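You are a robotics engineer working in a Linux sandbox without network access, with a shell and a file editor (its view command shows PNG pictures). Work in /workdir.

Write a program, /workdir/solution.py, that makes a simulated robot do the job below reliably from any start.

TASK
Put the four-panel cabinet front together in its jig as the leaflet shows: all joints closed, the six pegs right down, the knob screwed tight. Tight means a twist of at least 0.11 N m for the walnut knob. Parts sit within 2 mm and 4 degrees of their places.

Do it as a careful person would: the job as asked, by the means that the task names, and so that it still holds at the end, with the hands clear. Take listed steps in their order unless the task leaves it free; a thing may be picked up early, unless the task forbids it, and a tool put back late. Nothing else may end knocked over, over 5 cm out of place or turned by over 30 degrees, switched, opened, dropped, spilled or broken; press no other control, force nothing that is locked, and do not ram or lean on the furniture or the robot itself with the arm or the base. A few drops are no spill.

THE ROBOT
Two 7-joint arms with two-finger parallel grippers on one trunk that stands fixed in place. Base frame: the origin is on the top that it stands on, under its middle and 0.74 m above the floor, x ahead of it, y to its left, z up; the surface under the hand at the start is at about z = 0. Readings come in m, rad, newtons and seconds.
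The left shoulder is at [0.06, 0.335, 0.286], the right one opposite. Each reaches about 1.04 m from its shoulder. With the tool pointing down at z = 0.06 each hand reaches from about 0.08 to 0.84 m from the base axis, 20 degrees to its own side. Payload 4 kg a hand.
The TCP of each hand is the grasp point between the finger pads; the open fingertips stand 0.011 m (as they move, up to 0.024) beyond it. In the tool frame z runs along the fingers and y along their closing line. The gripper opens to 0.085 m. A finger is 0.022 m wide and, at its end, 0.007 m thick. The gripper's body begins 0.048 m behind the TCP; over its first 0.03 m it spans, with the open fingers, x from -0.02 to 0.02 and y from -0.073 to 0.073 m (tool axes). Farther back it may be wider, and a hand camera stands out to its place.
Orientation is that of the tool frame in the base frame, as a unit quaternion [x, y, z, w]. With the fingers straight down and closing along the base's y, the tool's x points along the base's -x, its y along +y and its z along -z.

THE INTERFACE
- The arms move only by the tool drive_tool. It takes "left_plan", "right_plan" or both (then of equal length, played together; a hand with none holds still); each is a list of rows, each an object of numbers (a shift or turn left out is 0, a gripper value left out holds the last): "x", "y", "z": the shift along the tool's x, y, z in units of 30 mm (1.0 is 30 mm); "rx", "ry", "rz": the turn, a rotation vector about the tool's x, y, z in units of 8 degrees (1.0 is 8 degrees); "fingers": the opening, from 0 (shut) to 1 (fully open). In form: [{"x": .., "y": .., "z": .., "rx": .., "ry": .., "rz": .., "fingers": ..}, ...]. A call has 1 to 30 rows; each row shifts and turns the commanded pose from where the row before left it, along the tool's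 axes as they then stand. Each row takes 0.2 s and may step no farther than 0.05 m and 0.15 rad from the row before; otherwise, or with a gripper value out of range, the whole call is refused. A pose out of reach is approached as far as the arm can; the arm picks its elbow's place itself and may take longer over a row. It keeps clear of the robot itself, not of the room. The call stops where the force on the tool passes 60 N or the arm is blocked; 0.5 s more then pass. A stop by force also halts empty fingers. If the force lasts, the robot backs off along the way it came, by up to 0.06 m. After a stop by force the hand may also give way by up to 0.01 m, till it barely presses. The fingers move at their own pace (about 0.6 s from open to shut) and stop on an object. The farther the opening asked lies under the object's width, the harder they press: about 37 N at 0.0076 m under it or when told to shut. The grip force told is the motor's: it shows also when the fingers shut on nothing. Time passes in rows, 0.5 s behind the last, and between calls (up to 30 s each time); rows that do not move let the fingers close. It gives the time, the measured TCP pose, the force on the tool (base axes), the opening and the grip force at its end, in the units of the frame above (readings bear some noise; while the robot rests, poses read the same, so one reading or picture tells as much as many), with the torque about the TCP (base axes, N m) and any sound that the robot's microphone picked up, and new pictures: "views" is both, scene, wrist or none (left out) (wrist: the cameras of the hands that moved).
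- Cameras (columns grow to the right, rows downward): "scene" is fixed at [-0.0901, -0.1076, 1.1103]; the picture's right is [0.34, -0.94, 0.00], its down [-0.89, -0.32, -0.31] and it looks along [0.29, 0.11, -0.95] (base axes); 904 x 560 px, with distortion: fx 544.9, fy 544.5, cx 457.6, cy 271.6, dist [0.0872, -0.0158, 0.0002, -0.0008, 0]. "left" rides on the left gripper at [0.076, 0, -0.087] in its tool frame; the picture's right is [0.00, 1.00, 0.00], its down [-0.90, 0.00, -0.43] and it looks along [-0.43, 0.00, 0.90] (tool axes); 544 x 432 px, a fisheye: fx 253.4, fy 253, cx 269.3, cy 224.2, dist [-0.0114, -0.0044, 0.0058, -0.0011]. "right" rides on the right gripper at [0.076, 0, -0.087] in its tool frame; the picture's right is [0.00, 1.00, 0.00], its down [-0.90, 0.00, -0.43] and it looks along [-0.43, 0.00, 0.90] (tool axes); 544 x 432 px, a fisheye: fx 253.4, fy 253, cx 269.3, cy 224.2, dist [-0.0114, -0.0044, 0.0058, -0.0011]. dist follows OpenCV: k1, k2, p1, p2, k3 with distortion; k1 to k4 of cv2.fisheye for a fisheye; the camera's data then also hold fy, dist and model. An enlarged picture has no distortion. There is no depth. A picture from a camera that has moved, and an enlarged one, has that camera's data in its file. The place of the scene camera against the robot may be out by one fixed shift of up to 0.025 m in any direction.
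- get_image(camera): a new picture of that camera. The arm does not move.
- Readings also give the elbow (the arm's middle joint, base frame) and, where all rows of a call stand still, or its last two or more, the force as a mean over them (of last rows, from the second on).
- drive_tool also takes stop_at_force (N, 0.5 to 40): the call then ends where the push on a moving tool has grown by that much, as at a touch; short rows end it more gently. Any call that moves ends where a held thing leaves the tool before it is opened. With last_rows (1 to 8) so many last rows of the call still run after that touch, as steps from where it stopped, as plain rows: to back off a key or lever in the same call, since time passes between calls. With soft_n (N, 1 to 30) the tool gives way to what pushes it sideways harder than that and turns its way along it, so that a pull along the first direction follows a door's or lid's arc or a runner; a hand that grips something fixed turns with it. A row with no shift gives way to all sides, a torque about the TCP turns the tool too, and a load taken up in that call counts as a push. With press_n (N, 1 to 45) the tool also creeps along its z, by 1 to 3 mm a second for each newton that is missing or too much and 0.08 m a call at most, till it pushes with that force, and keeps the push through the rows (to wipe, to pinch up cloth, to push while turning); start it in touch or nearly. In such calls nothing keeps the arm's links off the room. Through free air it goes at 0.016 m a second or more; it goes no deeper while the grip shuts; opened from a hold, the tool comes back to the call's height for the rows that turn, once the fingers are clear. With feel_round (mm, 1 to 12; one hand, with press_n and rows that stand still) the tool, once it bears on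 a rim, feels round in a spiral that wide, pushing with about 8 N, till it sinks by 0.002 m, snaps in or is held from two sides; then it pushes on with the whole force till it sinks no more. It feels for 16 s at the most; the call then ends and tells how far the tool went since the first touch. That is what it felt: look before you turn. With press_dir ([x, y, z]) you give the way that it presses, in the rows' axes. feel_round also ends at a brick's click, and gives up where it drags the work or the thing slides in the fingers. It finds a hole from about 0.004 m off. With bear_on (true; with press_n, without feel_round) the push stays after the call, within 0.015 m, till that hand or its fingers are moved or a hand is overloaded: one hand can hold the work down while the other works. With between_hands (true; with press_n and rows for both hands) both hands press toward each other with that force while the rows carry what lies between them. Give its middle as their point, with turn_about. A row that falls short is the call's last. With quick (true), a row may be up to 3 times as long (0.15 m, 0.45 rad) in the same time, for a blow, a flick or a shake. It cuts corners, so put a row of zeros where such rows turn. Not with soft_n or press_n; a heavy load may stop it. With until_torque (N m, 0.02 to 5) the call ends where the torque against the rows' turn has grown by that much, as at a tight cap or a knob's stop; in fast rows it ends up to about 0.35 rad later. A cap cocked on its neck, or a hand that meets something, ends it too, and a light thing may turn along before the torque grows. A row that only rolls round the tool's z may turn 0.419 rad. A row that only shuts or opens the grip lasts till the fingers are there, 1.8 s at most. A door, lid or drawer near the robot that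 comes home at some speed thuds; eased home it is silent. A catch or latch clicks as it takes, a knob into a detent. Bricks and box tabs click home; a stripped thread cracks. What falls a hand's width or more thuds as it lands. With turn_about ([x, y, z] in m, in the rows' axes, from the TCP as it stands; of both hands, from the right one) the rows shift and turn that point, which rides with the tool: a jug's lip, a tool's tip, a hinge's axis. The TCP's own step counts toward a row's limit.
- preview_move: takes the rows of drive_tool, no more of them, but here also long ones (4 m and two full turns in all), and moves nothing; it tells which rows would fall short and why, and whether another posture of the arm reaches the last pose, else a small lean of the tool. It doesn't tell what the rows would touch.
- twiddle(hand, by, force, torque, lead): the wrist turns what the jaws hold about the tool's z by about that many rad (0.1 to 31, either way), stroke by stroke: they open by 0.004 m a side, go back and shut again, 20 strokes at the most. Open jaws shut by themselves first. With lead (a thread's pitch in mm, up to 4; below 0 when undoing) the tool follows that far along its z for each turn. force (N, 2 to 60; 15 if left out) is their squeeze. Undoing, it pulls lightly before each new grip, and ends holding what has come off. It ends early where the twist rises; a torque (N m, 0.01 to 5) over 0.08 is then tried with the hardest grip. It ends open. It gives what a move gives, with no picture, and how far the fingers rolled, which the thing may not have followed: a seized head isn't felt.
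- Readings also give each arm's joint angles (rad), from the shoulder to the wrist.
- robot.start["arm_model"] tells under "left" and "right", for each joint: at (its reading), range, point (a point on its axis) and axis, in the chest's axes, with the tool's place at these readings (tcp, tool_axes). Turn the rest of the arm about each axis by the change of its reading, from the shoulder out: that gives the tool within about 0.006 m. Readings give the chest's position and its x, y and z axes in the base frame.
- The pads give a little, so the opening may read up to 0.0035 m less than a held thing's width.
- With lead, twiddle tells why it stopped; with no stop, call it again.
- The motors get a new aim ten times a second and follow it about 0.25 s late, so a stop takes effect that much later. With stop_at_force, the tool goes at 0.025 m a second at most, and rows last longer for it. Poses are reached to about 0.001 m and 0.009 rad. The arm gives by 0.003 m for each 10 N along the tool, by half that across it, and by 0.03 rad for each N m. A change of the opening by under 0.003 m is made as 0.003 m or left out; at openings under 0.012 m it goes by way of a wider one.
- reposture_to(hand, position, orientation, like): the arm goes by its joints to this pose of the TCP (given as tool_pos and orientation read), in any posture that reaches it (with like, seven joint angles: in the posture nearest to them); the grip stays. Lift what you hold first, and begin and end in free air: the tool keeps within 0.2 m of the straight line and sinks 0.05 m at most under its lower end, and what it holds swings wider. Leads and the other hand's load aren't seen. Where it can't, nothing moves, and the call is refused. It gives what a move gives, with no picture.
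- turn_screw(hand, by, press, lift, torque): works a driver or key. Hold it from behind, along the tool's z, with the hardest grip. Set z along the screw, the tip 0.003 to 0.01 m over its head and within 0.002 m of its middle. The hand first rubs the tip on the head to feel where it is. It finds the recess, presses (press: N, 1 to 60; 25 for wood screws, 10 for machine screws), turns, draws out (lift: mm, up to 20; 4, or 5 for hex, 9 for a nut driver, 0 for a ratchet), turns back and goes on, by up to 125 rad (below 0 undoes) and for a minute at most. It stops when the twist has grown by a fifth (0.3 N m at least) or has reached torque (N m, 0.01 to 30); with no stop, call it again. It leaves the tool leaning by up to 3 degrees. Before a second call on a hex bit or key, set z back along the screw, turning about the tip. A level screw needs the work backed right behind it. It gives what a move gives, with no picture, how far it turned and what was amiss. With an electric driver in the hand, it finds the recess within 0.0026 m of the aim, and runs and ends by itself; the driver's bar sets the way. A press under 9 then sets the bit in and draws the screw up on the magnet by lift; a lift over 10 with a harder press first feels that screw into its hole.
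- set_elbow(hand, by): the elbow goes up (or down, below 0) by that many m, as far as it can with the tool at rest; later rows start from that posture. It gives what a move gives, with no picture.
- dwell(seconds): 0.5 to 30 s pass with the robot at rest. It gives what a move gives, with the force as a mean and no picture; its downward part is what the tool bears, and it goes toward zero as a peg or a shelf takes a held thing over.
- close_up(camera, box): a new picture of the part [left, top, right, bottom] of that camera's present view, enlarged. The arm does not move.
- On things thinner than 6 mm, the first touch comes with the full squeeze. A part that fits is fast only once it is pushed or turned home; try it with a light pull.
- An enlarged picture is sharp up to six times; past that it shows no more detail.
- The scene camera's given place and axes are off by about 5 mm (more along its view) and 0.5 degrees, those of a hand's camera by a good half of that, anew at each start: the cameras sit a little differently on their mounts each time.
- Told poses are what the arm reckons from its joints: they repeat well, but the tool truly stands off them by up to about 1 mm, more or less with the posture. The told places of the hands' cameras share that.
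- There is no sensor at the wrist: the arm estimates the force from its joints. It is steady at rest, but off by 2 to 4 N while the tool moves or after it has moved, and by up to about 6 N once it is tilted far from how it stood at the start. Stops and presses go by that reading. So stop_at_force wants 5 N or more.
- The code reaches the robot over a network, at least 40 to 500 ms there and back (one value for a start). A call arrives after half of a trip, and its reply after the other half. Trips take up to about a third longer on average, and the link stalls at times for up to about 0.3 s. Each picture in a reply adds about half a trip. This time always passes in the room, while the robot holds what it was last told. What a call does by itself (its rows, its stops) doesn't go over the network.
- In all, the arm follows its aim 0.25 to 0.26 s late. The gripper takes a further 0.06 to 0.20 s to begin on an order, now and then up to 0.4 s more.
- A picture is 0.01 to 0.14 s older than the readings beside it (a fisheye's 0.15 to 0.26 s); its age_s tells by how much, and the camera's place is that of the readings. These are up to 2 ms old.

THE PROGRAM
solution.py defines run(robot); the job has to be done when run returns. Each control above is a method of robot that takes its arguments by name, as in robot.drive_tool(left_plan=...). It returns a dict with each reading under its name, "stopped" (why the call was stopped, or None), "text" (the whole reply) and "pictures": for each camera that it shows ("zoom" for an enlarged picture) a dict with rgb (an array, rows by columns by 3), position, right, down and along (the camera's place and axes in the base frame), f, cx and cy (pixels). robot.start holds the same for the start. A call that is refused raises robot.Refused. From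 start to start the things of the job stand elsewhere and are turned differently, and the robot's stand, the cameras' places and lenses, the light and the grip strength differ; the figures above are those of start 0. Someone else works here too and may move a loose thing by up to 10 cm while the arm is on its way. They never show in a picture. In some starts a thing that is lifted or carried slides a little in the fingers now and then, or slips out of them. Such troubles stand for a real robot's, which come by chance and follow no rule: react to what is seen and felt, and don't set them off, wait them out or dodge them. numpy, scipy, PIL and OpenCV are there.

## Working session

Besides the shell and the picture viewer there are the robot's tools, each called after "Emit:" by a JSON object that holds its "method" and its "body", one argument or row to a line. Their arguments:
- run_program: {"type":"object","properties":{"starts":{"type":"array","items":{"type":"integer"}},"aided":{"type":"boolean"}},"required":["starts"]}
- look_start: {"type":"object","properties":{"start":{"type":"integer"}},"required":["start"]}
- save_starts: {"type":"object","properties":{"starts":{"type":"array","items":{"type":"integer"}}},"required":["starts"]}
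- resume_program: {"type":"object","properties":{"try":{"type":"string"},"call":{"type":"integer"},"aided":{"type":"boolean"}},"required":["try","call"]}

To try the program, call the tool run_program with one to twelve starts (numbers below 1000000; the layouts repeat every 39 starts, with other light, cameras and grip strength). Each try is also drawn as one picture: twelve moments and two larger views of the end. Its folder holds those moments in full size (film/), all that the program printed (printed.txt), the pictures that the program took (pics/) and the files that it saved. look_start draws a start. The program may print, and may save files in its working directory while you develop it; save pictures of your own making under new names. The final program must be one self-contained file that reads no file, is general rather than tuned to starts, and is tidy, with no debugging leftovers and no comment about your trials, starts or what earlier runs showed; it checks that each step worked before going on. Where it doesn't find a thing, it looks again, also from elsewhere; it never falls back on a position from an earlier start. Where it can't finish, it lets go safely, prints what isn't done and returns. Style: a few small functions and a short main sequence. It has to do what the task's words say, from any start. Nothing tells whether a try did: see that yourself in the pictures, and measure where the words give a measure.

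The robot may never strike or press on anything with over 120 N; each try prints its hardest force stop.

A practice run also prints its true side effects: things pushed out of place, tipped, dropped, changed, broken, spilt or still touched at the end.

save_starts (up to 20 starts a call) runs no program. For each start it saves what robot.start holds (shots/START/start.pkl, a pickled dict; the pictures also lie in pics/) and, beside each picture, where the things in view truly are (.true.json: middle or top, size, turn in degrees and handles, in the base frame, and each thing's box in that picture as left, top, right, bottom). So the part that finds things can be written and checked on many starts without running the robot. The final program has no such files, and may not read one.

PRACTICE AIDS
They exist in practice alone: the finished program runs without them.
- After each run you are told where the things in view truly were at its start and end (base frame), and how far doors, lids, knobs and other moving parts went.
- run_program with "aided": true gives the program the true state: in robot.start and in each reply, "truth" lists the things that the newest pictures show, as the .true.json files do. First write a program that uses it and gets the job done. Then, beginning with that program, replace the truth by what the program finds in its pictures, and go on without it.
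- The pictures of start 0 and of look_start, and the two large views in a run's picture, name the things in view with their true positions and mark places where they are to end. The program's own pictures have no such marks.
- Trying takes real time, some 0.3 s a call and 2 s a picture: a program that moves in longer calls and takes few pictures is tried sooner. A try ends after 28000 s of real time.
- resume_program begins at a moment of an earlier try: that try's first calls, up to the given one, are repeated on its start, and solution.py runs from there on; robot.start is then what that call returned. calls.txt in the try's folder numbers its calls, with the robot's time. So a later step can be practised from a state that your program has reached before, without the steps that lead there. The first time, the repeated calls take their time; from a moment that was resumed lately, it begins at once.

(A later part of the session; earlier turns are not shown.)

```bash
cd /workdir && wc -l src/*.py && cat mk.sh && cat src/a_motion.py src/b_world.py src/c_view.py
```

```text
  258 src/a_motion.py
  186 src/b_world.py
  112 src/c_view.py
  163 src/d_find.py
  195 src/e_measure.py
  265 src/f_handle.py
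   78 src/f_recover.py
  149 src/g_assemble.py
   98 src/h_fasten.py
   69 src/z_main.py
 1573 total
#!/bin/bash
# mk.sh [dev files...]; with none, the final program
cd /workdir
if [ $# = 0 ]; then cat src/*.py | grep -v '  # dev$' > solution.py; else cat src/*.py "$@" > solution.py; fi
python3 -m py_compile solution.py && wc -l solution.py; date
"""Puts the four-panel cabinet front together in its jig.

Lengths are in millimetres, turns of poses in degrees, joint angles in radians, poses are 4 x 4 matrices.
A part's frame lies on its underside, with x along it and y towards its grooved side.
The jig's frame lies on the bench amid its four screws, with x towards the fence.
"""
import contextlib
import functools
import itertools
from dataclasses import dataclass, field

import cv2
import numpy as np
from numpy.linalg import inv, norm
from scipy.optimize import least_squares
from scipy.spatial.transform import Rotation


class Trouble(Exception):
    """A step could not be done, or did not come out right."""


class Lost(Trouble):
    """A part is not where it was thought to be."""

    def __init__(self, part, sign):
        super().__init__(f'the {part.name or part.kind} {sign}')
        self.part = part


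# ---------------------------------------------------------------- geometry

def pose(x=0., y=0., z=0., yaw=0., tilt=0.):
    """A frame at x, y, z, turned about the vertical and then tilted about its own y axis."""
    a, b = np.radians([yaw, tilt])
    ca, sa, cb, sb = np.cos(a), np.sin(a), np.cos(b), np.sin(b)
    return np.array([[ca * cb, -sa, ca * sb, x], [sa * cb, ca, sa * sb, y], [-sb, 0, cb, z], [0, 0, 0, 1]])


def rigid(shift, turn):
    """A pose from a shift and a rotation vector."""
    frame = pose(*shift)
    frame[:3, :3] = cv2.Rodrigues(np.array(turn, float))[0]
    return frame


def between(a, b):
    """The shift and the rotation vector that lead from pose a to pose b, in a's axes."""
    return (b[:3, 3] - a[:3, 3]) @ a[:3, :3], cv2.Rodrigues(a[:3, :3].T @ b[:3, :3])[0].ravel()


def carry(frame, points):
    """Points given in a frame, as seen from outside it."""
    return np.asarray(points, float) @ frame[:3, :3].T + frame[:3, 3]


def yaw_of(frame):
    return np.degrees(np.arctan2(-frame[0, 1], frame[1, 1]))


def wrapped(angle, period=360.):
    return (angle + period / 2) % period - period / 2


def straight(start, *stations, step=40.):
    """Poses, one for each row of a move, along straight lines from start through the stations."""
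    poses = []
    for a, b in zip((start,) + stations, stations):
        shift, turn = between(a, b)
        count = int(max(norm(shift) / step, norm(turn) / 0.13)) + 1
        poses += [a @ rigid(shift * i / count, turn * i / count) for i in range(1, count + 1)]
    return poses


def box(frame, x, y, z):
    """A box as (middle frame, half sizes), from its spans in a frame."""
    spans = np.array([x, y, z], float)
    return frame @ pose(*spans.mean(1)), np.ptp(spans, axis=1) / 2


def box_gaps(balls, boxes):
    """The gap between each ball (x, y, z, radius) and the box nearest to it."""
    frames, halves = (np.array(column) for column in zip(*boxes))
    local = np.abs((balls[None, :, :3] - frames[:, None, :3, 3]) @ frames[:, :3, :3])
    return norm(np.maximum(local - halves[:, None], 0), axis=2).min(0) - balls[:, 3]


def ball_gap(a, b):
    """The least gap between two sets of balls."""
    a, b = a[..., :, None, :], b[..., None, :, :]
    return (norm(a[..., :3] - b[..., :3], axis=-1) - a[..., 3] - b[..., 3]).min()


# ---------------------------------------------------------------- one arm

def finger_reach(opening):
    """How far the fingertips stand beyond the TCP; the fingers swing on links of 57 mm."""
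    return np.sqrt(57 ** 2 - ((opening - 13) / 2) ** 2) - 33


def hand_balls(opening):
    """Balls that cover fingers, gripper, cameras and wrist, in the tool frame."""
    tip, y = finger_reach(opening), opening / 2
    finger = [(x * (11 - r), y + r, tip - back, r) for x in (-1, 0, 1) for back, r in ((4, 4), (12, 5.5), (20, 6))]
    finger += [(0, y + 7, tip - 36, 12), (0, y + 10, tip - 52, 17), (0, 30 + y / 2, -63, 23)]
    palm = [(0, 0, -72, 28), (78, 0, -105, 28), (52, -25, -168, 32), (52, 25, -168, 32)]
    wrist = [(0, 0, -back, 43) for back in (110, 160, 210, 260)]
    return np.array(finger + [(x, -y, z, r) for x, y, z, r in finger] + palm + wrist, float)


class Arm:
    """One arm's kinematics, its commanded pose and its latest readings."""

    MARGINS = np.array([.15, .15, .15, .115, .15, .13, .15])
    LINK_BALLS = [(1, 0, 60), (1, 80, 52), (2, 170, 48), (2, 260, 48), (2, 340, 50), (3, 420, 60),
                  (3, 500, 48), (4, 580, 44), (4, 660, 44), (5, 735, 52)]

    def __init__(self, robot, name):
        self.robot, self.name, self.side = robot, name, 1 if name == 'left' else -1
        model = robot.start['arm_model'][name]
        chest = pose(*np.multiply(robot.start['chest position'], 1000))
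        chest[:3, :3] = np.transpose(robot.start['chest axes'])
        tool = pose(*np.multiply(model['tcp'], 1000))
        tool[:3, :3] = Rotation.from_matrix(np.transpose(model['tool_axes'])).as_matrix()
        self.set_axes(model['axis'] @ chest[:3, :3].T, carry(chest, np.multiply(model['point'], 1000)))
        upright = self.frames(-np.array(model['at']))
        self.set_axes(*self.moved_axes(upright))
        self.tool_upright = upright[-1] @ chest @ tool
        self.limits = np.array(model['range']) + self.MARGINS[:, None] * [1, -1]
        self.shoulder = np.r_[self.points[0, :2], self.points[1, 2]]
        self.column = np.array([(*self.shoulder[:2], z, 48) for z in np.arange(0, 260, 30)])
        self.read(robot.start)
        self.aim, self.load, self.mount = self.measured, [], MOUNT
        self.jig, self.tint, self.mishaps = None, 0., []

    def set_axes(self, axes, points):
        self.axes, self.points = axes / norm(axes, axis=1, keepdims=True), points
        self.twists = np.zeros((7, 4, 4))
        self.twists[:, :3, :3] = np.cross(np.eye(3), self.axes[:, None])
        self.twists[:, :3, 3] = np.cross(points, self.axes)

    def moved_axes(self, frames):
        turns = frames[:, :3, :3]
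        return (turns @ self.axes[..., None])[..., 0], (turns @ self.points[..., None])[..., 0] + frames[:, :3, 3]

    def frames(self, joints):
        """How far each link has moved from where it is when the arm stands upright."""
        q = joints[:, None, None]
        steps = np.eye(4) + np.sin(q) * self.twists + (1 - np.cos(q)) * (self.twists @ self.twists)
        return np.array(list(itertools.accumulate(steps, np.matmul)))

    def tool(self, joints):
        return self.frames(joints)[-1] @ self.tool_upright

    def balls(self, joints, opening=85., load=()):
        """Balls round the links, then round the hand and a load."""
        frames = self.frames(joints)
        links = [(*carry(frames[i], self.shoulder + [0, 0, up]), r) for i, up, r in self.LINK_BALLS]
        hand = np.vstack([hand_balls(opening), *load])
        return np.vstack([links, np.c_[carry(frames[-1] @ self.tool_upright, hand[:, :3]), hand[:, 3]]])

    def solve(self, joints, target):
        """The posture that the least joint motion leads to at the target, or None."""
        for _ in range(8):
            frames = self.frames(joints)
            tool = frames[-1] @ self.tool_upright
            shift, turn = between(tool, target)
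            if norm(shift) < .5 and norm(turn) < .003:
                inside = np.all((self.limits[:, 0] < joints) & (joints < self.limits[:, 1]))
                return joints if inside else None
            axes, points = self.moved_axes(frames)
            jacobian = np.c_[np.cross(axes, tool[:3, 3] - points) / 1000, axes]
            error = np.r_[tool[:3, :3] @ shift / 1000, tool[:3, :3] @ turn]
            joints = joints + jacobian @ np.linalg.solve(jacobian.T @ jacobian + 1e-5 * np.eye(6), error)
        return None

    def follow(self, joints, poses):
        """The postures that drive_tool goes through along the poses, or None if it cannot."""
        path = [joints]
        for target in poses:
            path.append(self.solve(path[-1], target))
            if path[-1] is None or np.abs(path[-1] - path[-2]).max() > .45:
                return None
        return path

    def postures(self, target):
        """Postures that reach the target, the one with the highest elbow first."""
        upper, fore, hand = np.diff([*self.points[[1, 3, 5], 2], self.tool_upright[2, 3]])
        line = carry(target, [0, 0, -hand]) - self.shoulder
        bend = (line @ line - upper ** 2 - fore ** 2) / (2 * upper * fore)
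        if not np.cos(self.limits[3, 1]) < bend < .97:
            return
        bend, sense = np.arccos(bend), np.sign(self.axes[:, 2])
        for swivel in (0, .5, -.5, 1., -1.):
            x, y, z = fore * np.sin(bend) * np.cos(swivel), fore * np.sin(bend) * np.sin(swivel), upper + fore * np.cos(bend)
            out = np.sqrt(max(line[:2] @ line[:2] - y * y, 1))
            joints = np.array([np.arctan2(line[1], line[0]) - np.arctan2(y, out),
                               np.arctan2(out, line[2]) - np.arctan2(x, z), swivel, bend, 0, 0, 0])
            joints[[0, 2]] *= sense[[0, 2]]
            rest = self.frames(joints)[3, :3, :3].T @ target[:3, :3] @ self.tool_upright[:3, :3].T
            roll = wrapped(np.arctan2(rest[1, 2], rest[0, 2]), np.pi)
            rest = pose(yaw=-np.degrees(roll))[:3, :3] @ rest
            joints[4:] = roll * sense[4], np.arctan2(rest[0, 2], rest[2, 2]), np.arctan2(rest[1, 0], rest[1, 1]) * sense[6]
            joints = self.solve(joints, target)
            if joints is not None:
                yield joints

    def read(self, reply):
        self.reply = reply
        self.joints = np.array(reply[self.name + '_joint angles'])
        self.opening = 1000 * reply[self.name + '_width']
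        self.force = np.array(reply[self.name + '_force'])
        self.measured = pose(*np.multiply(reply[self.name + '_tool_pos'], 1000))
        self.measured[:3, :3] = Rotation.from_quat(reply[self.name + '_orientation']).as_matrix()

    def order(self, control, **arguments):
        """Gives the robot an order and takes in its readings. True if nothing stopped the arm."""
        try:
            self.read(getattr(self.robot, control)(**arguments))
        except self.robot.Refused as refusal:
            raise Trouble(f'the {self.name} arm refused an order: {refusal}')
        if self.reply['stopped']:
            self.aim = self.measured
        return not self.reply['stopped']

    def drive(self, poses, *openings, **options):
        """Plays the poses as rows, the first of them with the openings. True if nothing stopped the arm."""
        steps = [between(a, b) for a, b in zip([self.aim] + poses, poses)]
        rows = [dict(zip(('x', 'y', 'z', 'rx', 'ry', 'rz'), np.r_[shift / 30, np.degrees(turn) / 8].tolist())) for shift, turn in steps]
        for row, opening in zip(rows, openings):
            row['fingers'] = float(np.clip(opening / 85, 0, 1))
        if not all(self.order('drive_tool', **{self.name + '_plan': rows[i:i + 30]}, **options) for i in range(0, len(rows), 30)):
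            return False
        # Rows are steps, so errors of the aim add up; where the hand ends in free air, its reading corrects them.
        shift, turn = between(poses[-1], self.measured)
        share = 0 if options else 1 if norm(shift) > 1.5 or norm(turn) > .012 else .4
        self.aim = poses[-1] @ rigid(share * shift, share * turn)
        return True

    def set_fingers(self, opening):
        self.order('drive_tool', **{self.name + '_plan': [{'fingers': float(opening / 85)}]})

    def feel(self, *stations, force=12, step=5.):
        """Goes slowly through the stations; False if something pushed back harder than the force before the end."""
        return self.drive(straight(self.aim, *stations, step=step), stop_at_force=force)

    def reposture(self, joints, splits=2):
        """Goes by the joints into a posture, in halves if the robot finds no way at one go."""
        target = self.tool(joints)
        try:
            arrived = self.order('reposture_to', hand=self.name, position=(target[:3, 3] / 1000).tolist(), like=joints.tolist(),
                                 orientation=Rotation.from_matrix(target[:3, :3]).as_quat().tolist())
        except Trouble:
            if not splits:
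                raise
            return self.reposture((self.joints + joints) / 2, splits - 1) and self.reposture(joints, splits - 1)
        self.aim = self.measured
        return arrived


# ---------------------------------------------------------------- the things and the room

BOARD, PEG_FOOT = 12., 14.
SHAPES = {
    'stile': [((-138, 138), (-16, 16), (0, 20))],
    'rail': [((-53, 53), (-16, 16), (0, 20)), ((-73, 73), (-9, 9), (6, 14))],
    'muntin': [((-40.8, 40.8), (-11, 11), (0, 20)), ((-46.5, 46.5), (-5, 5), (6, 14))],
    'panel': [((-46.3, 46.3), (-26.25, 26.25), (6.3, 14)), ((-30.5, 30.5), (-11, 11), (0, 19))],
    'knob': [((-14, 14), (-14, 14), (0, 29.5))],
    'fallen knob': [((0, 14), (-14, 14), (0, 28)), ((-15, 0), (-8.5, 8.5), (0, 22))],
    'peg': [((-4, 4), (-4, 4), (0, 42))],
    'fallen peg': [((-21, 21), (-4, 4), (0, 6))],
    'rack': [((-104.5, 104.5), (-20, 20), (0, 24))],
    'jig': [((-86.5, 147), (-157.5, 157.5), (0, BOARD)), ((126, 147), (-157.5, 157.5), (0, 29)),
            ((101, 126), (138.5, 157.5), (0, 22)), ((101, 126), (-157.5, -138.5), (0, 22)),
            ((6, 47.5), (130.4, 162), (0, 22)), ((6, 47.5), (-162, -130.4), (0, 22))],
}
SHAPES.update({'fallen ' + kind: [(x, np.subtract(z, 10), np.add(y, SHAPES[kind][0][1][1])) for x, y, z in SHAPES[kind]]
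               for kind in ('stile', 'rail', 'muntin')})
HOLES = {'stile': [(-114, 5, 20), (0, 5, 20), (114, 5, 20)], 'rail': [(-64, 0, 14), (64, 0, 14)]}
ROUND = ('knob', 'peg')
TILTS = (0, 12, -12, 25, -25, 40, -40, 52, -52)
STUD = (-57, -3, 20)
SCREWS = np.array([(x, y, 12.7) for x in (-76.4, 76.4) for y in (-146.8, 146.8)])
DOWN = pose(tilt=180)
OVERHEAD = [box(pose(), (-2000, 2000), (-2000, 2000), (0, 56))]


@dataclass(eq=False)
class Part:
    kind: str
    frame: np.ndarray = None
    name: str = ''
    fitted: bool = False
    doubts: int = 0  # how often it was missed since it was last in the fingers

    def boxes(self):
        stud = [box(self.frame @ pose(*STUD), (-3, 3), (-3, 3), (0, 8))] if self.name == 'knob stile' else []
        return [box(self.frame, *spans) for spans in SHAPES[self.kind]] + stud

    def corners(self):
        spans = zip(np.min(SHAPES[self.kind], (0, 2)), np.max(SHAPES[self.kind], (0, 2)))
        return carry(self.frame, list(itertools.product(*spans)))


@dataclass
class Bench:
    """All that is known of the workplace."""
    robot: object
    arms: list
    jig: Part = None
    leaflet: np.ndarray = None
    parts: list = field(default_factory=list)

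    def other(self, arm):
        return self.arms[arm is self.arms[0]]

    def named(self, name):
        return next(part for part in self.parts if name in (part.name, part.kind))

    def loose(self, *names):
        return [part for part in self.parts if not part.fitted and (part.name in names or part.kind in names)]

    def room(self):
        """Boxes for the bench top, the trunk, the walls and the leaflet's stand."""
        jig, far = self.jig.frame, 2000
        return [box(pose(), (-far, far), (-far, far), (-far, -1)), box(pose(), (-110, 46), (-46, 46), (0, 120)),
                box(pose(tilt=-15), (-200, 30), (-60, 60), (150, 1000)), box(jig, (-far, far), (-far, -598), (0, far)),
                box(jig, (425, far), (-far, far), (0, far)), box(self.leaflet, (-8, 335), (-214, 214), (-300, 0))]

    def things(self, but=None):
        return [b for part in [self.jig] + self.parts if part is not but and part.frame is not None for b in part.boxes()]


# ---------------------------------------------------------------- moving through free air

def rest_pose(bench, arm):
    """High up at the arm's own side, out of the other arm's way."""
    y = 560 if arm.side > 0 else min(bench.jig.frame[1, 3] - 420, -320)
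    return pose(380, y, 400, 180 + np.degrees(np.arctan2(y - arm.shoulder[1], 320)), 25) @ DOWN


def parked(bench, arm):
    return norm(between(arm.aim, rest_pose(bench, arm))[0]) < 30


def making_way(bench, arm):
    """Balls round an arm as it stands while the other one works, larger ones if its posture there is still open."""
    if parked(bench, arm):
        return arm.balls(arm.joints)
    return arm.balls(next(arm.postures(rest_pose(bench, arm)))) + [0, 0, 0, 40]


def clearances(bench, arm, path, opening, boxes, neighbour, load=()):
    """The room to spare, in all postures of a path, to the boxes, the other arm, the arm itself and the arms' columns."""
    balls = np.array([arm.balls(joints, opening, load) for joints in path])
    flat, hand = balls.reshape(-1, 4), balls[:, len(arm.LINK_BALLS):]
    guarded = hand + [0, 0, 0, 18] * (hand[..., 3:] > 10)
    return np.array([np.min(box_gaps(flat, bench.room() + boxes) - flat[:, 3] / 4), ball_gap(flat, neighbour) - 20,
                     ball_gap(hand, balls[:, :4]) - 8, ball_gap(flat, bench.other(arm).column) - 8,
                     ball_gap(guarded, np.vstack([arm.column for arm in bench.arms])) - 8])


def joint_line(a, b):
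    return list(np.linspace(a, b, int(np.abs(b - a).max() / .04) + 2))


def thinned(start, poses):
    """As few of the poses as rows of allowed length need."""
    kept = [start]
    for this, ahead in zip(poses, poses[1:]):
        shift, turn = between(kept[-1], ahead)
        if norm(shift) > 48 or norm(turn) > .145:
            kept.append(this)
    return kept[1:] + poses[-1:]


def ways(arm, start, goal):
    """Ways between two postures, each as the postures to go through, the most direct first."""
    yield [start, goal]
    yield [start, *(next(arm.postures(pose(z=90) @ arm.tool(q)), q) for q in (start, goal)), goal]
    for swing in np.random.default_rng(0).normal(size=(60, 7)) * np.linspace(.15, .6, 60)[:, None]:
        yield [start, np.clip((start + goal) / 2 + swing - [0, .2, 0, .1, 0, 0, 0], *arm.limits.T), goal]


def workable(bench, arm, joints, work, opening, boxes, neighbour):
    """Whether the arm, from this posture, can go straight through the poses of the work."""
    path = arm.follow(joints, straight(arm.tool(joints), *work, step=15))
    return (path is not None and clearances(bench, arm, path[:1], 85, OVERHEAD, neighbour).min() > 0
            and clearances(bench, arm, path, opening, boxes, neighbour).min() > 0)


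def reachable(bench, arm, target, work=(), opening=85., boxes=OVERHEAD):
    neighbour = making_way(bench, bench.other(arm))
    return any(workable(bench, arm, joints, work, opening, boxes, neighbour) for joints in arm.postures(target))


def move(bench, arm, target, work=(), opening=85., boxes=OVERHEAD):
    """Takes the hand to the target, into a posture from which the work can follow with that opening among the boxes."""
    other = bench.other(arm)
    neighbour, width = other.balls(other.joints), arm.opening if arm.load else 85
    least = np.clip(clearances(bench, arm, [arm.joints], width, OVERHEAD, neighbour, arm.load) - 2, [-4, -15, -8, -8, -15], 0)

    def clear(path):
        return np.all(clearances(bench, arm, path, width, OVERHEAD, neighbour, arm.load) > least)

    if np.abs(arm.aim - target).max() < 4 and norm(between(arm.aim, target)[1]) < .03 and workable(bench, arm, arm.joints, work, opening, boxes, neighbour):
        return
    for goal in arm.postures(target):
        if not workable(bench, arm, goal, work, opening, boxes, neighbour):
            continue
        for way in ways(arm, arm.joints, goal):
            line = [joints for a, b in zip(way, way[1:]) for joints in joint_line(a, b)[1:]]
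            if not clear(line[::-2]):
                continue
            poses = thinned(arm.aim, [arm.tool(joints) for joints in line] + [target])
            path, fingers = arm.follow(arm.joints, poses), [] if arm.load else [85]
            if path and abs(path[-1][2] - goal[2]) < 1 and clear(path[1:]) and workable(bench, arm, path[-1], work, opening, boxes, neighbour):
                arrived = arm.drive(poses, *fingers)
            else:
                arrived = all(arm.reposture(joints) for joints in way[1:]) and arm.drive([target], *fingers)
            if not arrived:
                raise Trouble(f'the {arm.name} arm was stopped on its way: {arm.reply["stopped"]}')
            return
    raise Trouble(f'the {arm.name} arm has no clear way')


def park(bench, arm):
    if not parked(bench, arm):
        move(bench, arm, rest_pose(bench, arm))


def travel(bench, arm, target, *demands):
    """Like move, with the other arm making way first."""
    park(bench, bench.other(arm))
    move(bench, arm, target, *demands)


def awkwardness(bench, arm, tool):
    """A measure of how ill a pose suits an arm: far off, with a twisted wrist, only after a change of arms, or failed before."""
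    out = tool[:2, 3] - arm.shoulder[:2]
    twist = wrapped(yaw_of(tool) - 180 - np.degrees(np.arctan2(out[1], out[0])))
    failures = sum(np.all(np.abs(tool - failed) < [.1, .1, .1, 10]) for failed in arm.mishaps)
    return max(norm(out) - 450, 0) / 120 + (twist / 130) ** 2 + .7 * parked(bench, arm) + 10 * failures


# ---------------------------------------------------------------- pictures

MOUNT = pose(76.2, 0, -87, tilt=-25.47) @ pose(yaw=90)


def grid(frame, x, y, z, step):
    """Points of a flat patch in a frame; rows run along its x and columns along its y."""
    xs, ys = (np.arange(low, high + step / 2, step) for low, high in (x, y))
    return carry(frame, np.stack(np.broadcast_arrays(xs[:, None], ys, float(z)), axis=-1))


def around(points, margin):
    """The corners of a level square round each of the points."""
    return np.reshape(points, (-1, 1, 3)) + grid(pose(), (-margin, margin), (-margin, margin), 0, 2 * margin).reshape(-1, 3)


def project(lens, points):
    """The pixels of points given in the camera's frame."""
    off_axis = np.maximum(norm(points[..., :2], axis=-1, keepdims=True), 1e-9)
    angle = np.arctan2(off_axis, points[..., 2:])
    if lens.get('model') == 'fisheye':
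        radius = angle * np.polyval([*lens['dist'][::-1], 1], angle ** 2)
    else:
        radius = np.tan(np.minimum(angle, 1.5))
    return points[..., :2] / off_axis * radius * [lens['f'], lens.get('fy', lens['f'])] + [lens['cx'], lens['cy']]


def crossed(eye, points, boxes):
    """Which of the sight lines from the eye to the points pass through one of the boxes."""
    hit = np.zeros(points.shape[:-1], bool)
    for frame, half in boxes:
        start = carry(inv(frame), eye)
        rays = carry(inv(frame), points) - start + 1e-9
        near, far = (-half * np.sign(rays) - start) / rays, (half * np.sign(rays) - start) / rays
        hit |= np.maximum(near.max(-1), 0) < np.minimum(far.min(-1), 1)
    return hit


def in_sight(tool, points, opening, blockers):
    """Which points the camera of a hand at this pose sees, past its own fingers and the blocking balls."""
    rays = carry(inv(tool), points) - MOUNT[:3, 3]
    ranges = norm(rays, axis=-1, keepdims=True)
    _, down, along = np.moveaxis(rays / ranges @ MOUNT[:3, :3], -1, 0)
    seen = (along > .48) & (down > -.73)
    for x, last, inner in ((14, finger_reach(opening) + 3, 3), (-12, finger_reach(opening) + 3, 3), (20, -10, 22), (20, -31, 50)):
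        share = (x - MOUNT[0, 3]) / np.minimum(rays[..., 0], -1e-6)
        y, z = np.abs(rays[..., 1] * share) - opening / 2, MOUNT[2, 3] + rays[..., 2] * share
        seen &= ~((share < 1) & (z < last) & (y > -inner) & (y < 26 - z / 2))
    middles = carry(inv(tool), blockers[:, :3]) - MOUNT[:3, 3]
    along = rays / ranges @ middles.T
    near = np.sum(middles ** 2, axis=1) - along ** 2 < (blockers[:, 3] + 4) ** 2
    return seen & ~np.any(near & (along > 0) & (along < ranges), axis=-1)


class View:
    """A hand camera's picture with the pose that it was taken from."""

    def __init__(self, bench, arm, picture):
        other = bench.other(arm)
        balls = np.vstack([arm.column, arm.balls(arm.joints)[:6], other.column, other.balls(other.joints)])
        self.arm, self.picture, self.opening, self.blockers = arm, picture, arm.opening, balls[balls[:, 3] > 10]
        self.tool, self.camera = arm.measured, arm.measured @ arm.mount

    def pixels(self, points):
        return project(self.picture, carry(inv(self.camera), points))

    def rgb(self, points):
        """Red, green and blue at a two-dimensional array of points."""
        image = self.picture['rgb'].astype(np.float32)
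        return np.moveaxis(cv2.remap(image, self.pixels(points).astype(np.float32), None, cv2.INTER_LINEAR), -1, 0)

    def colours(self, points):
        """Brightness, warmth and greenness, on a logarithmic scale so that shade leaves the last two alone."""
        red, green, blue = np.log(self.rgb(points) + 6)
        return np.array([(red + green + blue) / 3, red - blue, green - (red + blue) / 2])

    def sees(self, points):
        pixels = self.pixels(points)
        inside = np.all((pixels > 1) & (pixels < np.array(self.picture['rgb'].shape[1::-1]) - 2), axis=-1)
        return inside & in_sight(self.tool, points, self.opening, self.blockers)


def look(bench, arm, points=None, margin=16.):
    """A new picture: enlarged to the points and a margin round them, or without either the whole view."""
    if points is None or margin is None:
        return View(bench, arm, bench.robot.get_image(camera=arm.name)['pictures'][arm.name])
    lens = bench.robot.start['pictures'][arm.name]
    pixels = project(lens, carry(inv(arm.measured @ arm.mount), around(points, margin))).reshape(-1, 2)
    size = np.array(lens['rgb'].shape[1::-1])
    low = np.clip(pixels.min(0), 0, size - 40).astype(int)
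    high = np.clip(pixels.max(0), low + 40, size).astype(int)
    return View(bench, arm, bench.robot.close_up(camera=arm.name, box=[*low.tolist(), *high.tolist()])['pictures']['zoom'])


def camera_at(eye, yaw, tilt=0.):
    """The tool pose that puts the hand's camera at the place eye."""
    return pose(*eye, yaw, tilt) @ DOWN @ pose(*-MOUNT[:3, 3])


def look_at(bench, points, eyes, margin=16.):
    """A picture of the points from the first of the places eyes that a camera can get to and see them from, or None."""
    blockers = np.vstack([arm.column for arm in bench.arms])
    for eye in eyes:
        open_view = ~crossed(np.array(eye), points, bench.room()[1:])
        choices = [(arm, camera_at(eye, yaw)) for arm in bench.arms for yaw in range(0, 360, 30)]
        for arm, tool in sorted(choices, key=lambda choice: awkwardness(bench, *choice)):
            if np.mean(open_view & in_sight(tool, points, 85, blockers)) > .8 and reachable(bench, arm, tool):
                travel(bench, arm, tool)
                return look(bench, arm, points, margin)
    return None
```

```bash
cd /workdir && cat src/d_find.py src/e_measure.py
```

```text
# ---------------------------------------------------------------- finding things on the bench

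MAP_X, MAP_Y, MAP_STEP = (-30, 750), (-840, 750), 3.
MATERIAL = {'jig': 'dark', 'rack': 'dark', 'stile': 'pine', 'rail': 'pine', 'muntin': 'pine', 'panel': 'walnut', 'knob': 'walnut',
            'fallen knob': 'walnut'}
LEAFLET_MARKS = [((15, 72), (-168, -86), -1), ((30, 70), (-8, 60), -1), ((12, 70), (-74, -40), 1),
                 ((12, 72), (-204, -180), 1), ((55, 80), (72, 95), 1), ((0, 6), (-170, 60), 1)]


def soft(value, width):
    return np.clip(value / width, -1, 1)


def material_maps(bench, views):
    """For each material a map of the bench: 1 where it lies, -1 where it does not, 0 where nothing was seen."""
    points, total, weights = grid(pose(), MAP_X, MAP_Y, 17, MAP_STEP), 0, 1e-30
    for view in views:
        eye, seen = view.camera[:3, 3], view.sees(points)
        if bench.jig:
            seen &= ~crossed(eye, points, bench.room()[1:]) & (carry(inv(bench.jig.frame), points)[..., 1] < 595)
        colours, ranges, glare = view.colours(points), norm(points - eye, axis=-1), view.rgb(points).max(0) > 243
        top = np.median(colours[:, seen & ~glare & (colours[0] > np.percentile(colours[0, seen & ~glare], 70) - .4)], axis=1)
        weight = seen * np.where(glare, .03, 1) * (eye[2] / ranges) ** 6 / ranges ** 2
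        total, weights, view.arm.tint = total + weight * (colours - top[:, None, None]), weights + weight, top[1]
    bright, warm, green = (cv2.GaussianBlur(layer, (0, 0), .6) for layer in total / weights)
    wood, walnut = soft(warm - .11, .06), soft(-green - .015 - (bright + .1) / 30, .015)
    maps = {'pine': np.minimum(wood, -walnut), 'walnut': np.minimum(wood, walnut),
            'dark': soft(2 * np.maximum(warm - .1, 0) - np.minimum(warm, 0) - bright - 1, .2)}
    return {name: (layer * (weights > 1e-20)).astype(np.float32) for name, layer in maps.items()}


def footprint(kind, points, margin=0.):
    """Which points, given in a part's frame, lie in its outline from above."""
    x, y = points[..., 0], points[..., 1]
    if kind == 'knob':
        return np.hypot(x, y) < 14 + margin
    return np.any([(x > a - margin) & (x < b + margin) & (y > c - margin) & (y < d + margin)
                   for (a, b), (c, d), _ in SHAPES[kind]], axis=0)


def covered(part, margin=0.):
    return footprint(part.kind, grid(inv(part.frame), MAP_X, MAP_Y, 0, MAP_STEP), margin)


def best_match(layer, kind):
    """The place on a map that looks most like the outline of this kind of thing, and how much (1 at best)."""
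    reach = MAP_STEP * ((np.hypot(*np.abs(SHAPES[kind]).max((0, 2))[:2]) + 12) // MAP_STEP)
    best = -1, None
    yaws = {'knob': [0], 'fallen knob': range(0, 360, 10), 'jig': range(-12, 13, 2), 'stile': range(0, 180, 2), 'rack': range(0, 180, 2)}
    for yaw in yaws.get(kind, range(0, 180, 4)):
        points = grid(pose(yaw=-yaw), (-reach, reach), (-reach, reach), 0, MAP_STEP)
        inner, outer = footprint(kind, points), footprint(kind, points, 11) & ~footprint(kind, points, 2)
        scores = cv2.filter2D(layer, -1, (inner / inner.sum() - outer / outer.sum()) / 2, borderType=cv2.BORDER_CONSTANT)
        _, score, _, (column, row) = cv2.minMaxLoc(scores)
        if score > best[0]:
            best = score, pose(MAP_X[0] + row * MAP_STEP, MAP_Y[0] + column * MAP_STEP, 0, yaw)
    return best


def find_jig(bench, views):
    """Finds the jig roughly in the hands' first pictures, or else from farther back."""
    for arm in bench.arms + [None]:
        score, frame = best_match(material_maps(bench, views)['dark'], 'jig')
        if score > .5:
            return Part('jig', frame)
        if arm:
            arm.drive(straight(arm.aim, pose(-60, 0, 50) @ arm.aim))
            views.append(look(bench, arm))
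    raise Trouble('the jig is not to be seen')


def find_leaflet(bench, views):
    """The plane of the leaflet that leans behind the jig, found by the two dark drawings at its foot."""
    patches = [(grid(pose(), up, across, 0, 8).reshape(-1, 3), sign) for up, across, sign in LEAFLET_MARKS]
    marks, signs = np.vstack([p for p, _ in patches]), np.concatenate([[sign] * len(p) for p, sign in patches])
    best = np.array([226., 0, 0])
    for steps in ([0], range(-200, 201, 10), [0]), (range(-24, 25, 8), (-8, 0, 8), range(-9, 10, 3)):
        guesses = best + list(itertools.product(*steps))
        frames = [bench.jig.frame @ pose(x, y, 7, yaw, -60) for x, y, yaw in guesses]
        points, scores = np.array([carry(frame, marks) for frame in frames]), 0
        for view in views:
            bright, seen = view.colours(points)[0], view.sees(points)
            scores = scores + np.sum(soft(bright - np.log(np.percentile(view.picture['rgb'], 80)) + .4, .25) * signs * seen, axis=1)
        best = guesses[np.argmax(scores)]
    return frames[np.argmax(scores)]


def ground(bench, place):
    """The height of what a part lies on at this place: the bench, the jig or the work."""
    boxes = [b for other in [bench.jig] + bench.parts if other is bench.jig or other.fitted for b in other.boxes()]
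    return max([0] + [frame[2, 3] + half[2] for frame, half in boxes if np.all(np.abs(carry(inv(frame), place))[:2] < half[:2])])


def find_parts(bench, views, wanted=None, least=.55):
    """Seeks the wanted part and all that are no longer where they were; returns those that it could not find."""
    maps = material_maps(bench, views)
    parts = [part for part in bench.parts if part.kind in MATERIAL]
    sought = [part for part in parts if part is wanted or part.frame is None
              or not part.fitted and maps[MATERIAL[part.kind]][covered(part)].mean() < -.2]
    maps['dark'][covered(bench.jig, 5)] = -1
    missing = []
    for part in sorted(parts, key=lambda part: part in sought):
        if part in sought:
            score, frame = best_match(maps[MATERIAL[part.kind]], part.kind)
            if score < (least if part is wanted else .55):
                missing.append(part)
                continue
            part.frame, part.name = pose(z=ground(bench, frame[:3, 3])) @ frame, ''
        for material in MATERIAL[part.kind], 'dark':
            maps[material][covered(part, 5)] = -.5 if part.fitted else -1
    return missing


def looks(bench, arm, stations, points=None):
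    """Pictures with the hand's camera at or over each of the stations (x, y, z, yaw) that it can get to."""
    for x, y, z, yaw in stations:
        tool = next((t for t in (camera_at((x, y, z + up), yaw) for up in (0, 60)) if reachable(bench, arm, t)), None)
        if tool is not None:
            travel(bench, arm, tool)
            yield look(bench, arm, points)


def survey(bench, arm, shift=0.):
    """Pictures of the arm's half of the bench."""
    y = bench.jig.frame[1, 3]
    stations = [(x + shift, y + arm.side * (out - shift), 370, 180) for x, out in ((600, 360), (350, 360), (290, 60))]
    return list(looks(bench, arm, stations))


def screw_sightings(view, jig, reach=20):
    """The jig's screws that a picture shows, each as (number, its line of sight in the camera's frame)."""
    radii = norm(grid(pose(), (-6, 6), (-6, 6), 0, .25), axis=-1)
    ring = cv2.GaussianBlur(((radii > 1.6) & (radii < 3.6)).astype(np.float32), (0, 0), 2)
    for number, screw in enumerate(SCREWS):
        points = grid(jig @ pose(*screw), (-reach - 6, reach + 6), (-reach - 6, reach + 6), 0, .25)
        scores = cv2.matchTemplate(view.rgb(points).mean(0), ring, cv2.TM_CCOEFF_NORMED)
        _, score, _, (column, row) = cv2.minMaxLoc(scores)
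        patch = points[row:row + 49:24, column:column + 49:24]
        if score > .6 and view.sees(patch).all():
            yield number, carry(inv(view.camera), patch[1, 1])


def calibrate(bench, arm):
    """Finds how the hand's camera truly sits, and where the jig is, from the jig's screws seen from several sides."""
    jig, sightings = bench.jig.frame, []
    stations = [(10, -20, 290, 270), (30, -30, 220, 225), (90, -130, 300, 180), (0, 0, 200, 180),
                (90, 130, 300, 180), (30, 30, 220, 135), (10, 20, 290, 90)]
    stations = [(*carry(jig, (x, y * arm.side, z)), yaw * arm.side) for x, y, z, yaw in stations]
    for view in looks(bench, arm, stations, carry(jig, SCREWS * [1.1, 1.05, 1])):
        sightings += [(view.tool, *sighting) for sighting in screw_sightings(view, jig)]
    if len(sightings) < 12:
        raise Trouble("the jig's screws are not to be seen")

    def misses(guess):
        mount, screws = arm.mount @ rigid(guess[:3], guess[3:6] / 100), carry(jig @ pose(*guess[6:]), SCREWS)
        seen = [(carry(inv(tool @ mount), screws[number]), line) for tool, number, line in sightings]
        return np.r_[np.ravel([(point - line * point[2] / line[2])[:2] for point, line in seen]), guess[:3] / 5, guess[3:6] * 2, guess[8] * 3]

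    found = least_squares(misses, np.zeros(10), loss='soft_l1', f_scale=.3).x
    arm.mount = arm.mount @ rigid(found[:3], found[3:6] / 100)
    arm.jig = bench.jig.frame = jig @ pose(*found[6:])


# ---------------------------------------------------------------- measuring a part from close by

def circle(x, y, z, radius, sense):
    """Edge points round a circle, as rows of (x, y, z, normal x, normal y)."""
    angles = np.linspace(0, 2 * np.pi, 24, endpoint=False)
    return [(x + radius * c, y + radius * s, z, sense * c, sense * s) for c, s in zip(np.cos(angles), np.sin(angles))]


def outline(kind):
    """Edge points round a part's top faces, their normals pointing off the wood."""
    if kind in ROUND:
        return np.array(circle(0, 0, 25, 13.9, 1) if kind == 'knob' else circle(0, 0, 40, 4, 1))
    edges = []
    for (_, length), (_, width), (_, top) in SHAPES[kind]:
        for sign in (-1, 1):
            edges += [(x, sign * width, top, 0, sign) for x in np.linspace(2 - length, length - 2, 36)]
            edges += [(sign * length, y, top, sign, 0) for y in np.linspace(1.5 - width, width - 1.5, 14)]
    return np.array(edges)


def visible_edges(bench, view, part):
    """The edge points that stand free in the picture, with a last column: 1 if something dark lies behind them."""
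    eye, edges = view.camera[:3, 3], outline(part.kind)
    beside = carry(part.frame, edges[:, :3] + np.c_[1.5 * edges[:, 3:], np.zeros(len(edges))])
    behind = eye + (beside - eye) * eye[2] / (eye[2] - beside[:, 2:])
    board, *blocks = bench.jig.boxes()
    others = [b for other in bench.parts if other is not part and other.kind not in ('rack', 'peg', 'fallen peg') for b in other.boxes()]
    if part.kind in ROUND:
        free = np.sum((carry(inv(part.frame), eye) - edges[:, :3])[:, :2] * edges[:, 3:], axis=1) < 5
    else:
        free = ~crossed(eye, behind, part.boxes() + others + blocks)
    dark = crossed(eye, behind, [board]) & (part.kind not in ROUND)
    edges = np.c_[edges, dark][free]
    if part.name or part.kind == 'rail':
        holes = np.array([(*edge, 1) for hole in HOLES.get(part.kind, []) for edge in circle(*hole, 4.5, -1)]).reshape(-1, 6)
        edges = np.vstack([edges, holes[~crossed(eye, carry(part.frame, holes[:, :3] + [0, 0, .5]), part.boxes() + others)]])
    points = carry(part.frame, edges[:, :3])
    glare = view.rgb(around(points, 2)).min((0, 2)) > 228
    return edges[view.sees(around(points, 3)).all(1) & ~crossed(eye, points, bench.room()[1:]) & ~glare]


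def contrasts(view, frames, edges, gap, warmth=0.):
    """For each frame and edge point, how much more like wood the picture is just inside the edge than just outside."""
    steps = np.c_[gap * edges[:, 3:5], np.zeros(len(edges))]
    sides = []
    for points in (edges[:, :3] - steps, edges[:, :3] + steps):
        red, _, blue = view.rgb(points @ frames[:, :3, :3].transpose(0, 2, 1) + frames[:, None, :3, 3])
        sides.append(np.where(edges[:, 5], red / 3, np.clip(red - blue * np.exp(view.arm.tint + warmth), -5, 35)))
    return sides[0] - sides[1]


def measure(bench, view, part, reach=12.):
    """Moves the part's frame to where the picture shows its edges. False, and no change, if they are not there."""
    before, warmth = part.frame, .3 * ('peg' in part.kind)
    for step, count in ((reach / 6, 6), (.7, 3), (.2, 4)):
        edges = visible_edges(bench, view, part)
        if len(edges) < 8:
            part.frame = before
            return False
        middle = edges[:, :2].mean(0)
        turns = np.arange(-3, 4) * np.degrees(step / np.ptp(edges[:, 0]) * 2) if np.ptp(edges[:, 0]) > 30 else [0]
        moves = np.array(list(itertools.product(*[np.arange(-count, count + 1) * step] * 2, turns)))
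        frames = part.frame @ np.array([pose(*middle + (x, y), 0, yaw) for x, y, yaw in moves]) @ pose(*-middle)
        scores = contrasts(view, frames, edges, max(step, .5), warmth).mean(1) - norm(moves, axis=1) / step * .01
        part.frame = frames[np.argmax(scores)]
    clear = contrasts(view, part.frame[None], edges, 1.2, warmth)[0] > 6
    groups = np.abs(edges[:, 3]) > .7, np.abs(edges[:, 4]) > .7
    if clear.mean() > .55 and all(clear[group].mean() > .55 for group in groups if group.sum() > 5):
        return True
    part.frame = before
    return False


def find_hole(view, place, reach=4.):
    """Where the picture shows the rim of the peg hole that should be near the place."""
    offsets = grid(pose(), (-reach, reach), (-reach, reach), 0, .15).reshape(-1, 3)
    rim = np.array([(*edge, 1) for edge in circle(0, 0, 0, 4.5, -1)])
    scores = contrasts(view, np.array([pose(*place + offset) for offset in offsets]), rim, .6).mean(1)
    return place + offsets[np.argmax(scores)]


def find_stud(view, place):
    """Where the picture is brassiest near the place of the stud's foot, and by how much it stands out."""
    points = grid(pose(*place), (-8, 8), (-8, 8), 4, .25)
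    warm = cv2.GaussianBlur(view.colours(points)[1], (0, 0), 2)
    warm -= np.median(warm)
    return points[warm > warm.max() / 2].mean(0) - [0, 0, 4], warm.max()


def look_down_on(bench, part, margin=16.):
    """A picture of the part from above, or None."""
    eyes = [(x, y, z) for z in (260, 340) for y in (0, 80, -80) for x in (0, 60, -60)]
    return look_at(bench, part.corners(), carry(part.frame, eyes), margin)


def shows_groove(view, face):
    """Whether a dark band runs along a face 20 mm wide, given as a frame on its edge."""
    bright = np.median(view.colours(grid(face, (-38, 38), (0, 20), 0, .5))[0], axis=0)
    print('BAND', bright[32:38].mean() - bright[19:27].mean())  # dev
    return bright[32:38].mean() - bright[19:27].mean() > .2


def stile_marks(bench, stile):
    """Turns the stile's frame so that y points to its holes' side, and tells how much its top shows of a brass stud."""
    view = look_down_on(bench, stile)
    if view is None or not measure(bench, view, stile):
        raise Lost(stile, 'is not where it was seen')
    sides = [stile.frame, stile.frame @ pose(yaw=180)]
    stile.frame = min(sides, key=lambda frame: sum(view.colours(grid(frame @ pose(*hole), (-2, 2), (-2, 2), 0, .5))[0].mean()
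                                                   for hole in HOLES['stile']))
    return find_stud(view, carry(stile.frame, STUD))[1]


def is_grooved(bench, rail, side):
    """Whether a dark band runs along that side face of a rail, or None if no camera can see it."""
    places = [(x, side * y, z) for y, z in ((170, 190), (210, 260), (130, 220)) for x in (0, 90, -90, 170, -170)]
    view = look_at(bench, rail.corners(), carry(rail.frame, places))
    if view is None:
        return None
    if not measure(bench, view, rail):
        raise Lost(rail, 'is not where it was seen')
    return shows_groove(view, rail.frame @ rigid((0, 16 * side, 0), (np.pi / 2, 0, 0)))


def orange_patch(bench, peg, reach):
    """The points of the largest orange patch, other pegs and the stud aside, round the peg's frame, and where they are seen from."""
    view, points = look_down_on(bench, peg, reach), grid(peg.frame, (-reach, reach), (-reach, reach), 4, 1.)
    if view is None:
        return [], None
    known = [part.frame @ pose(*STUD) if part.name == 'knob stile' else part.frame
             for part in bench.parts if part is not peg and (part.kind == 'peg' or part.name == 'knob stile')]
    eye, hiding = view.camera[:3, 3], bench.room()[1:] + [box(frame, (-8, 8), (-8, 8), (0, 46)) for frame in known]
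    orange = cv2.GaussianBlur(view.colours(points)[1], (0, 0), 1.2) > view.arm.tint + .48
    _, labels = cv2.connectedComponents((orange & view.sees(points) & ~crossed(eye, points, hiding)).astype(np.uint8))
    return points[labels == 1 + np.argmax(np.bincount(labels.ravel(), minlength=2)[1:])], eye


def find_stray_peg(bench, peg):
    """Goes over the bench, from the peg's last place outwards, and looks closely at what is orange: does it lie or stand?"""
    last, tiles = peg.frame[:3, 3], grid(bench.jig.frame, (-130, 130), (-520, 520), 0, 260).reshape(-1, 3)
    for place in [last, *sorted(tiles, key=lambda tile: norm(tile - last))]:
        for reach, area in (150, 10), (45, 28):
            peg.kind, peg.frame = 'peg', pose(*place[:2], ground(bench, place))
            patch, eye = orange_patch(bench, peg, reach)
            print('PATCH', reach, len(patch))  # dev
            if len(patch) < area:
                break
            place = patch.mean(0)
        else:
            middle, (length, width), yaw = cv2.minAreaRect(patch[:, :2].astype(np.float32))
            print('RECT', middle, length, width, yaw)  # dev
            if max(length, width) > 33:
                peg.kind = 'fallen peg'
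            else:
                middle += (eye[:2] - middle) * 17 / (eye[2] - place[2])
            peg.frame, peg.doubts = pose(*middle, ground(bench, place), yaw + 90 * (width > length)), 2
            return
    raise Trouble('a peg is not to be found')


def find_pegs(bench):
    """Looks which of the rack's sockets hold a peg, and seeks the loose pegs that are not there."""
    rack = bench.named('rack')
    view = look_down_on(bench, rack, None)
    if view:
        find_parts(bench, [view], rack)
        view = look(bench, view.arm, carry(rack.frame, [(-100, 0, 50), (100, 0, 50)]))
    sockets = [Part('peg', rack.frame @ pose(x, 0, 8)) for x in np.arange(-87.5, 88, 35)]
    standing = [peg.frame for peg in sockets if view is None or measure(bench, view, peg)]
    for peg in sorted(bench.loose('peg', 'fallen peg'), key=lambda peg: norm(peg.frame[:3, 3] - rack.frame[:3, 3])):
        peg.name = ''
        if standing:
            peg.kind, peg.frame = 'peg', standing.pop()
        else:
            find_stray_peg(bench, peg)


def identify(bench):
    """Tells the stiles apart, and the rails, and which of their sides are grooved, with no more looks than that takes."""
    stiles = [part for part in bench.parts if part.kind == 'stile' and not part.name]
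    for stile, _ in sorted(((stile, stile_marks(bench, stile)) for stile in stiles), key=lambda pair: pair[1]):
        stile.name = 'knob stile' if any(part.name == 'plain stile' for part in bench.parts) else 'plain stile'
    rails = [part for part in bench.parts if part.kind == 'rail']
    sides = {'middle rail': [(1, -1)], 'end rail': [(1,)], '': [(1, -1), (1,), (-1,)]}
    cases = [case for case in itertools.product(*(sides[rail.name] for rail in rails)) if sum(map(len, case)) == 4]
    for (number, rail), side in itertools.product(enumerate(rails), (1, -1)):
        if len({side in case[number] for case in cases}) > 1:
            grooved = is_grooved(bench, rail, side)
            cases = [case for case in cases if grooved in (None, side in case[number])]
    if len(cases) > 1:
        raise Trouble("the rails' grooves are not to be seen")
    for rail, grooved in zip(rails, cases[0]):
        rail.name, rail.frame = ('end rail', 'middle rail')[len(grooved) - 1], rail.frame @ pose(yaw=180 * (grooved[0] < 0))
```

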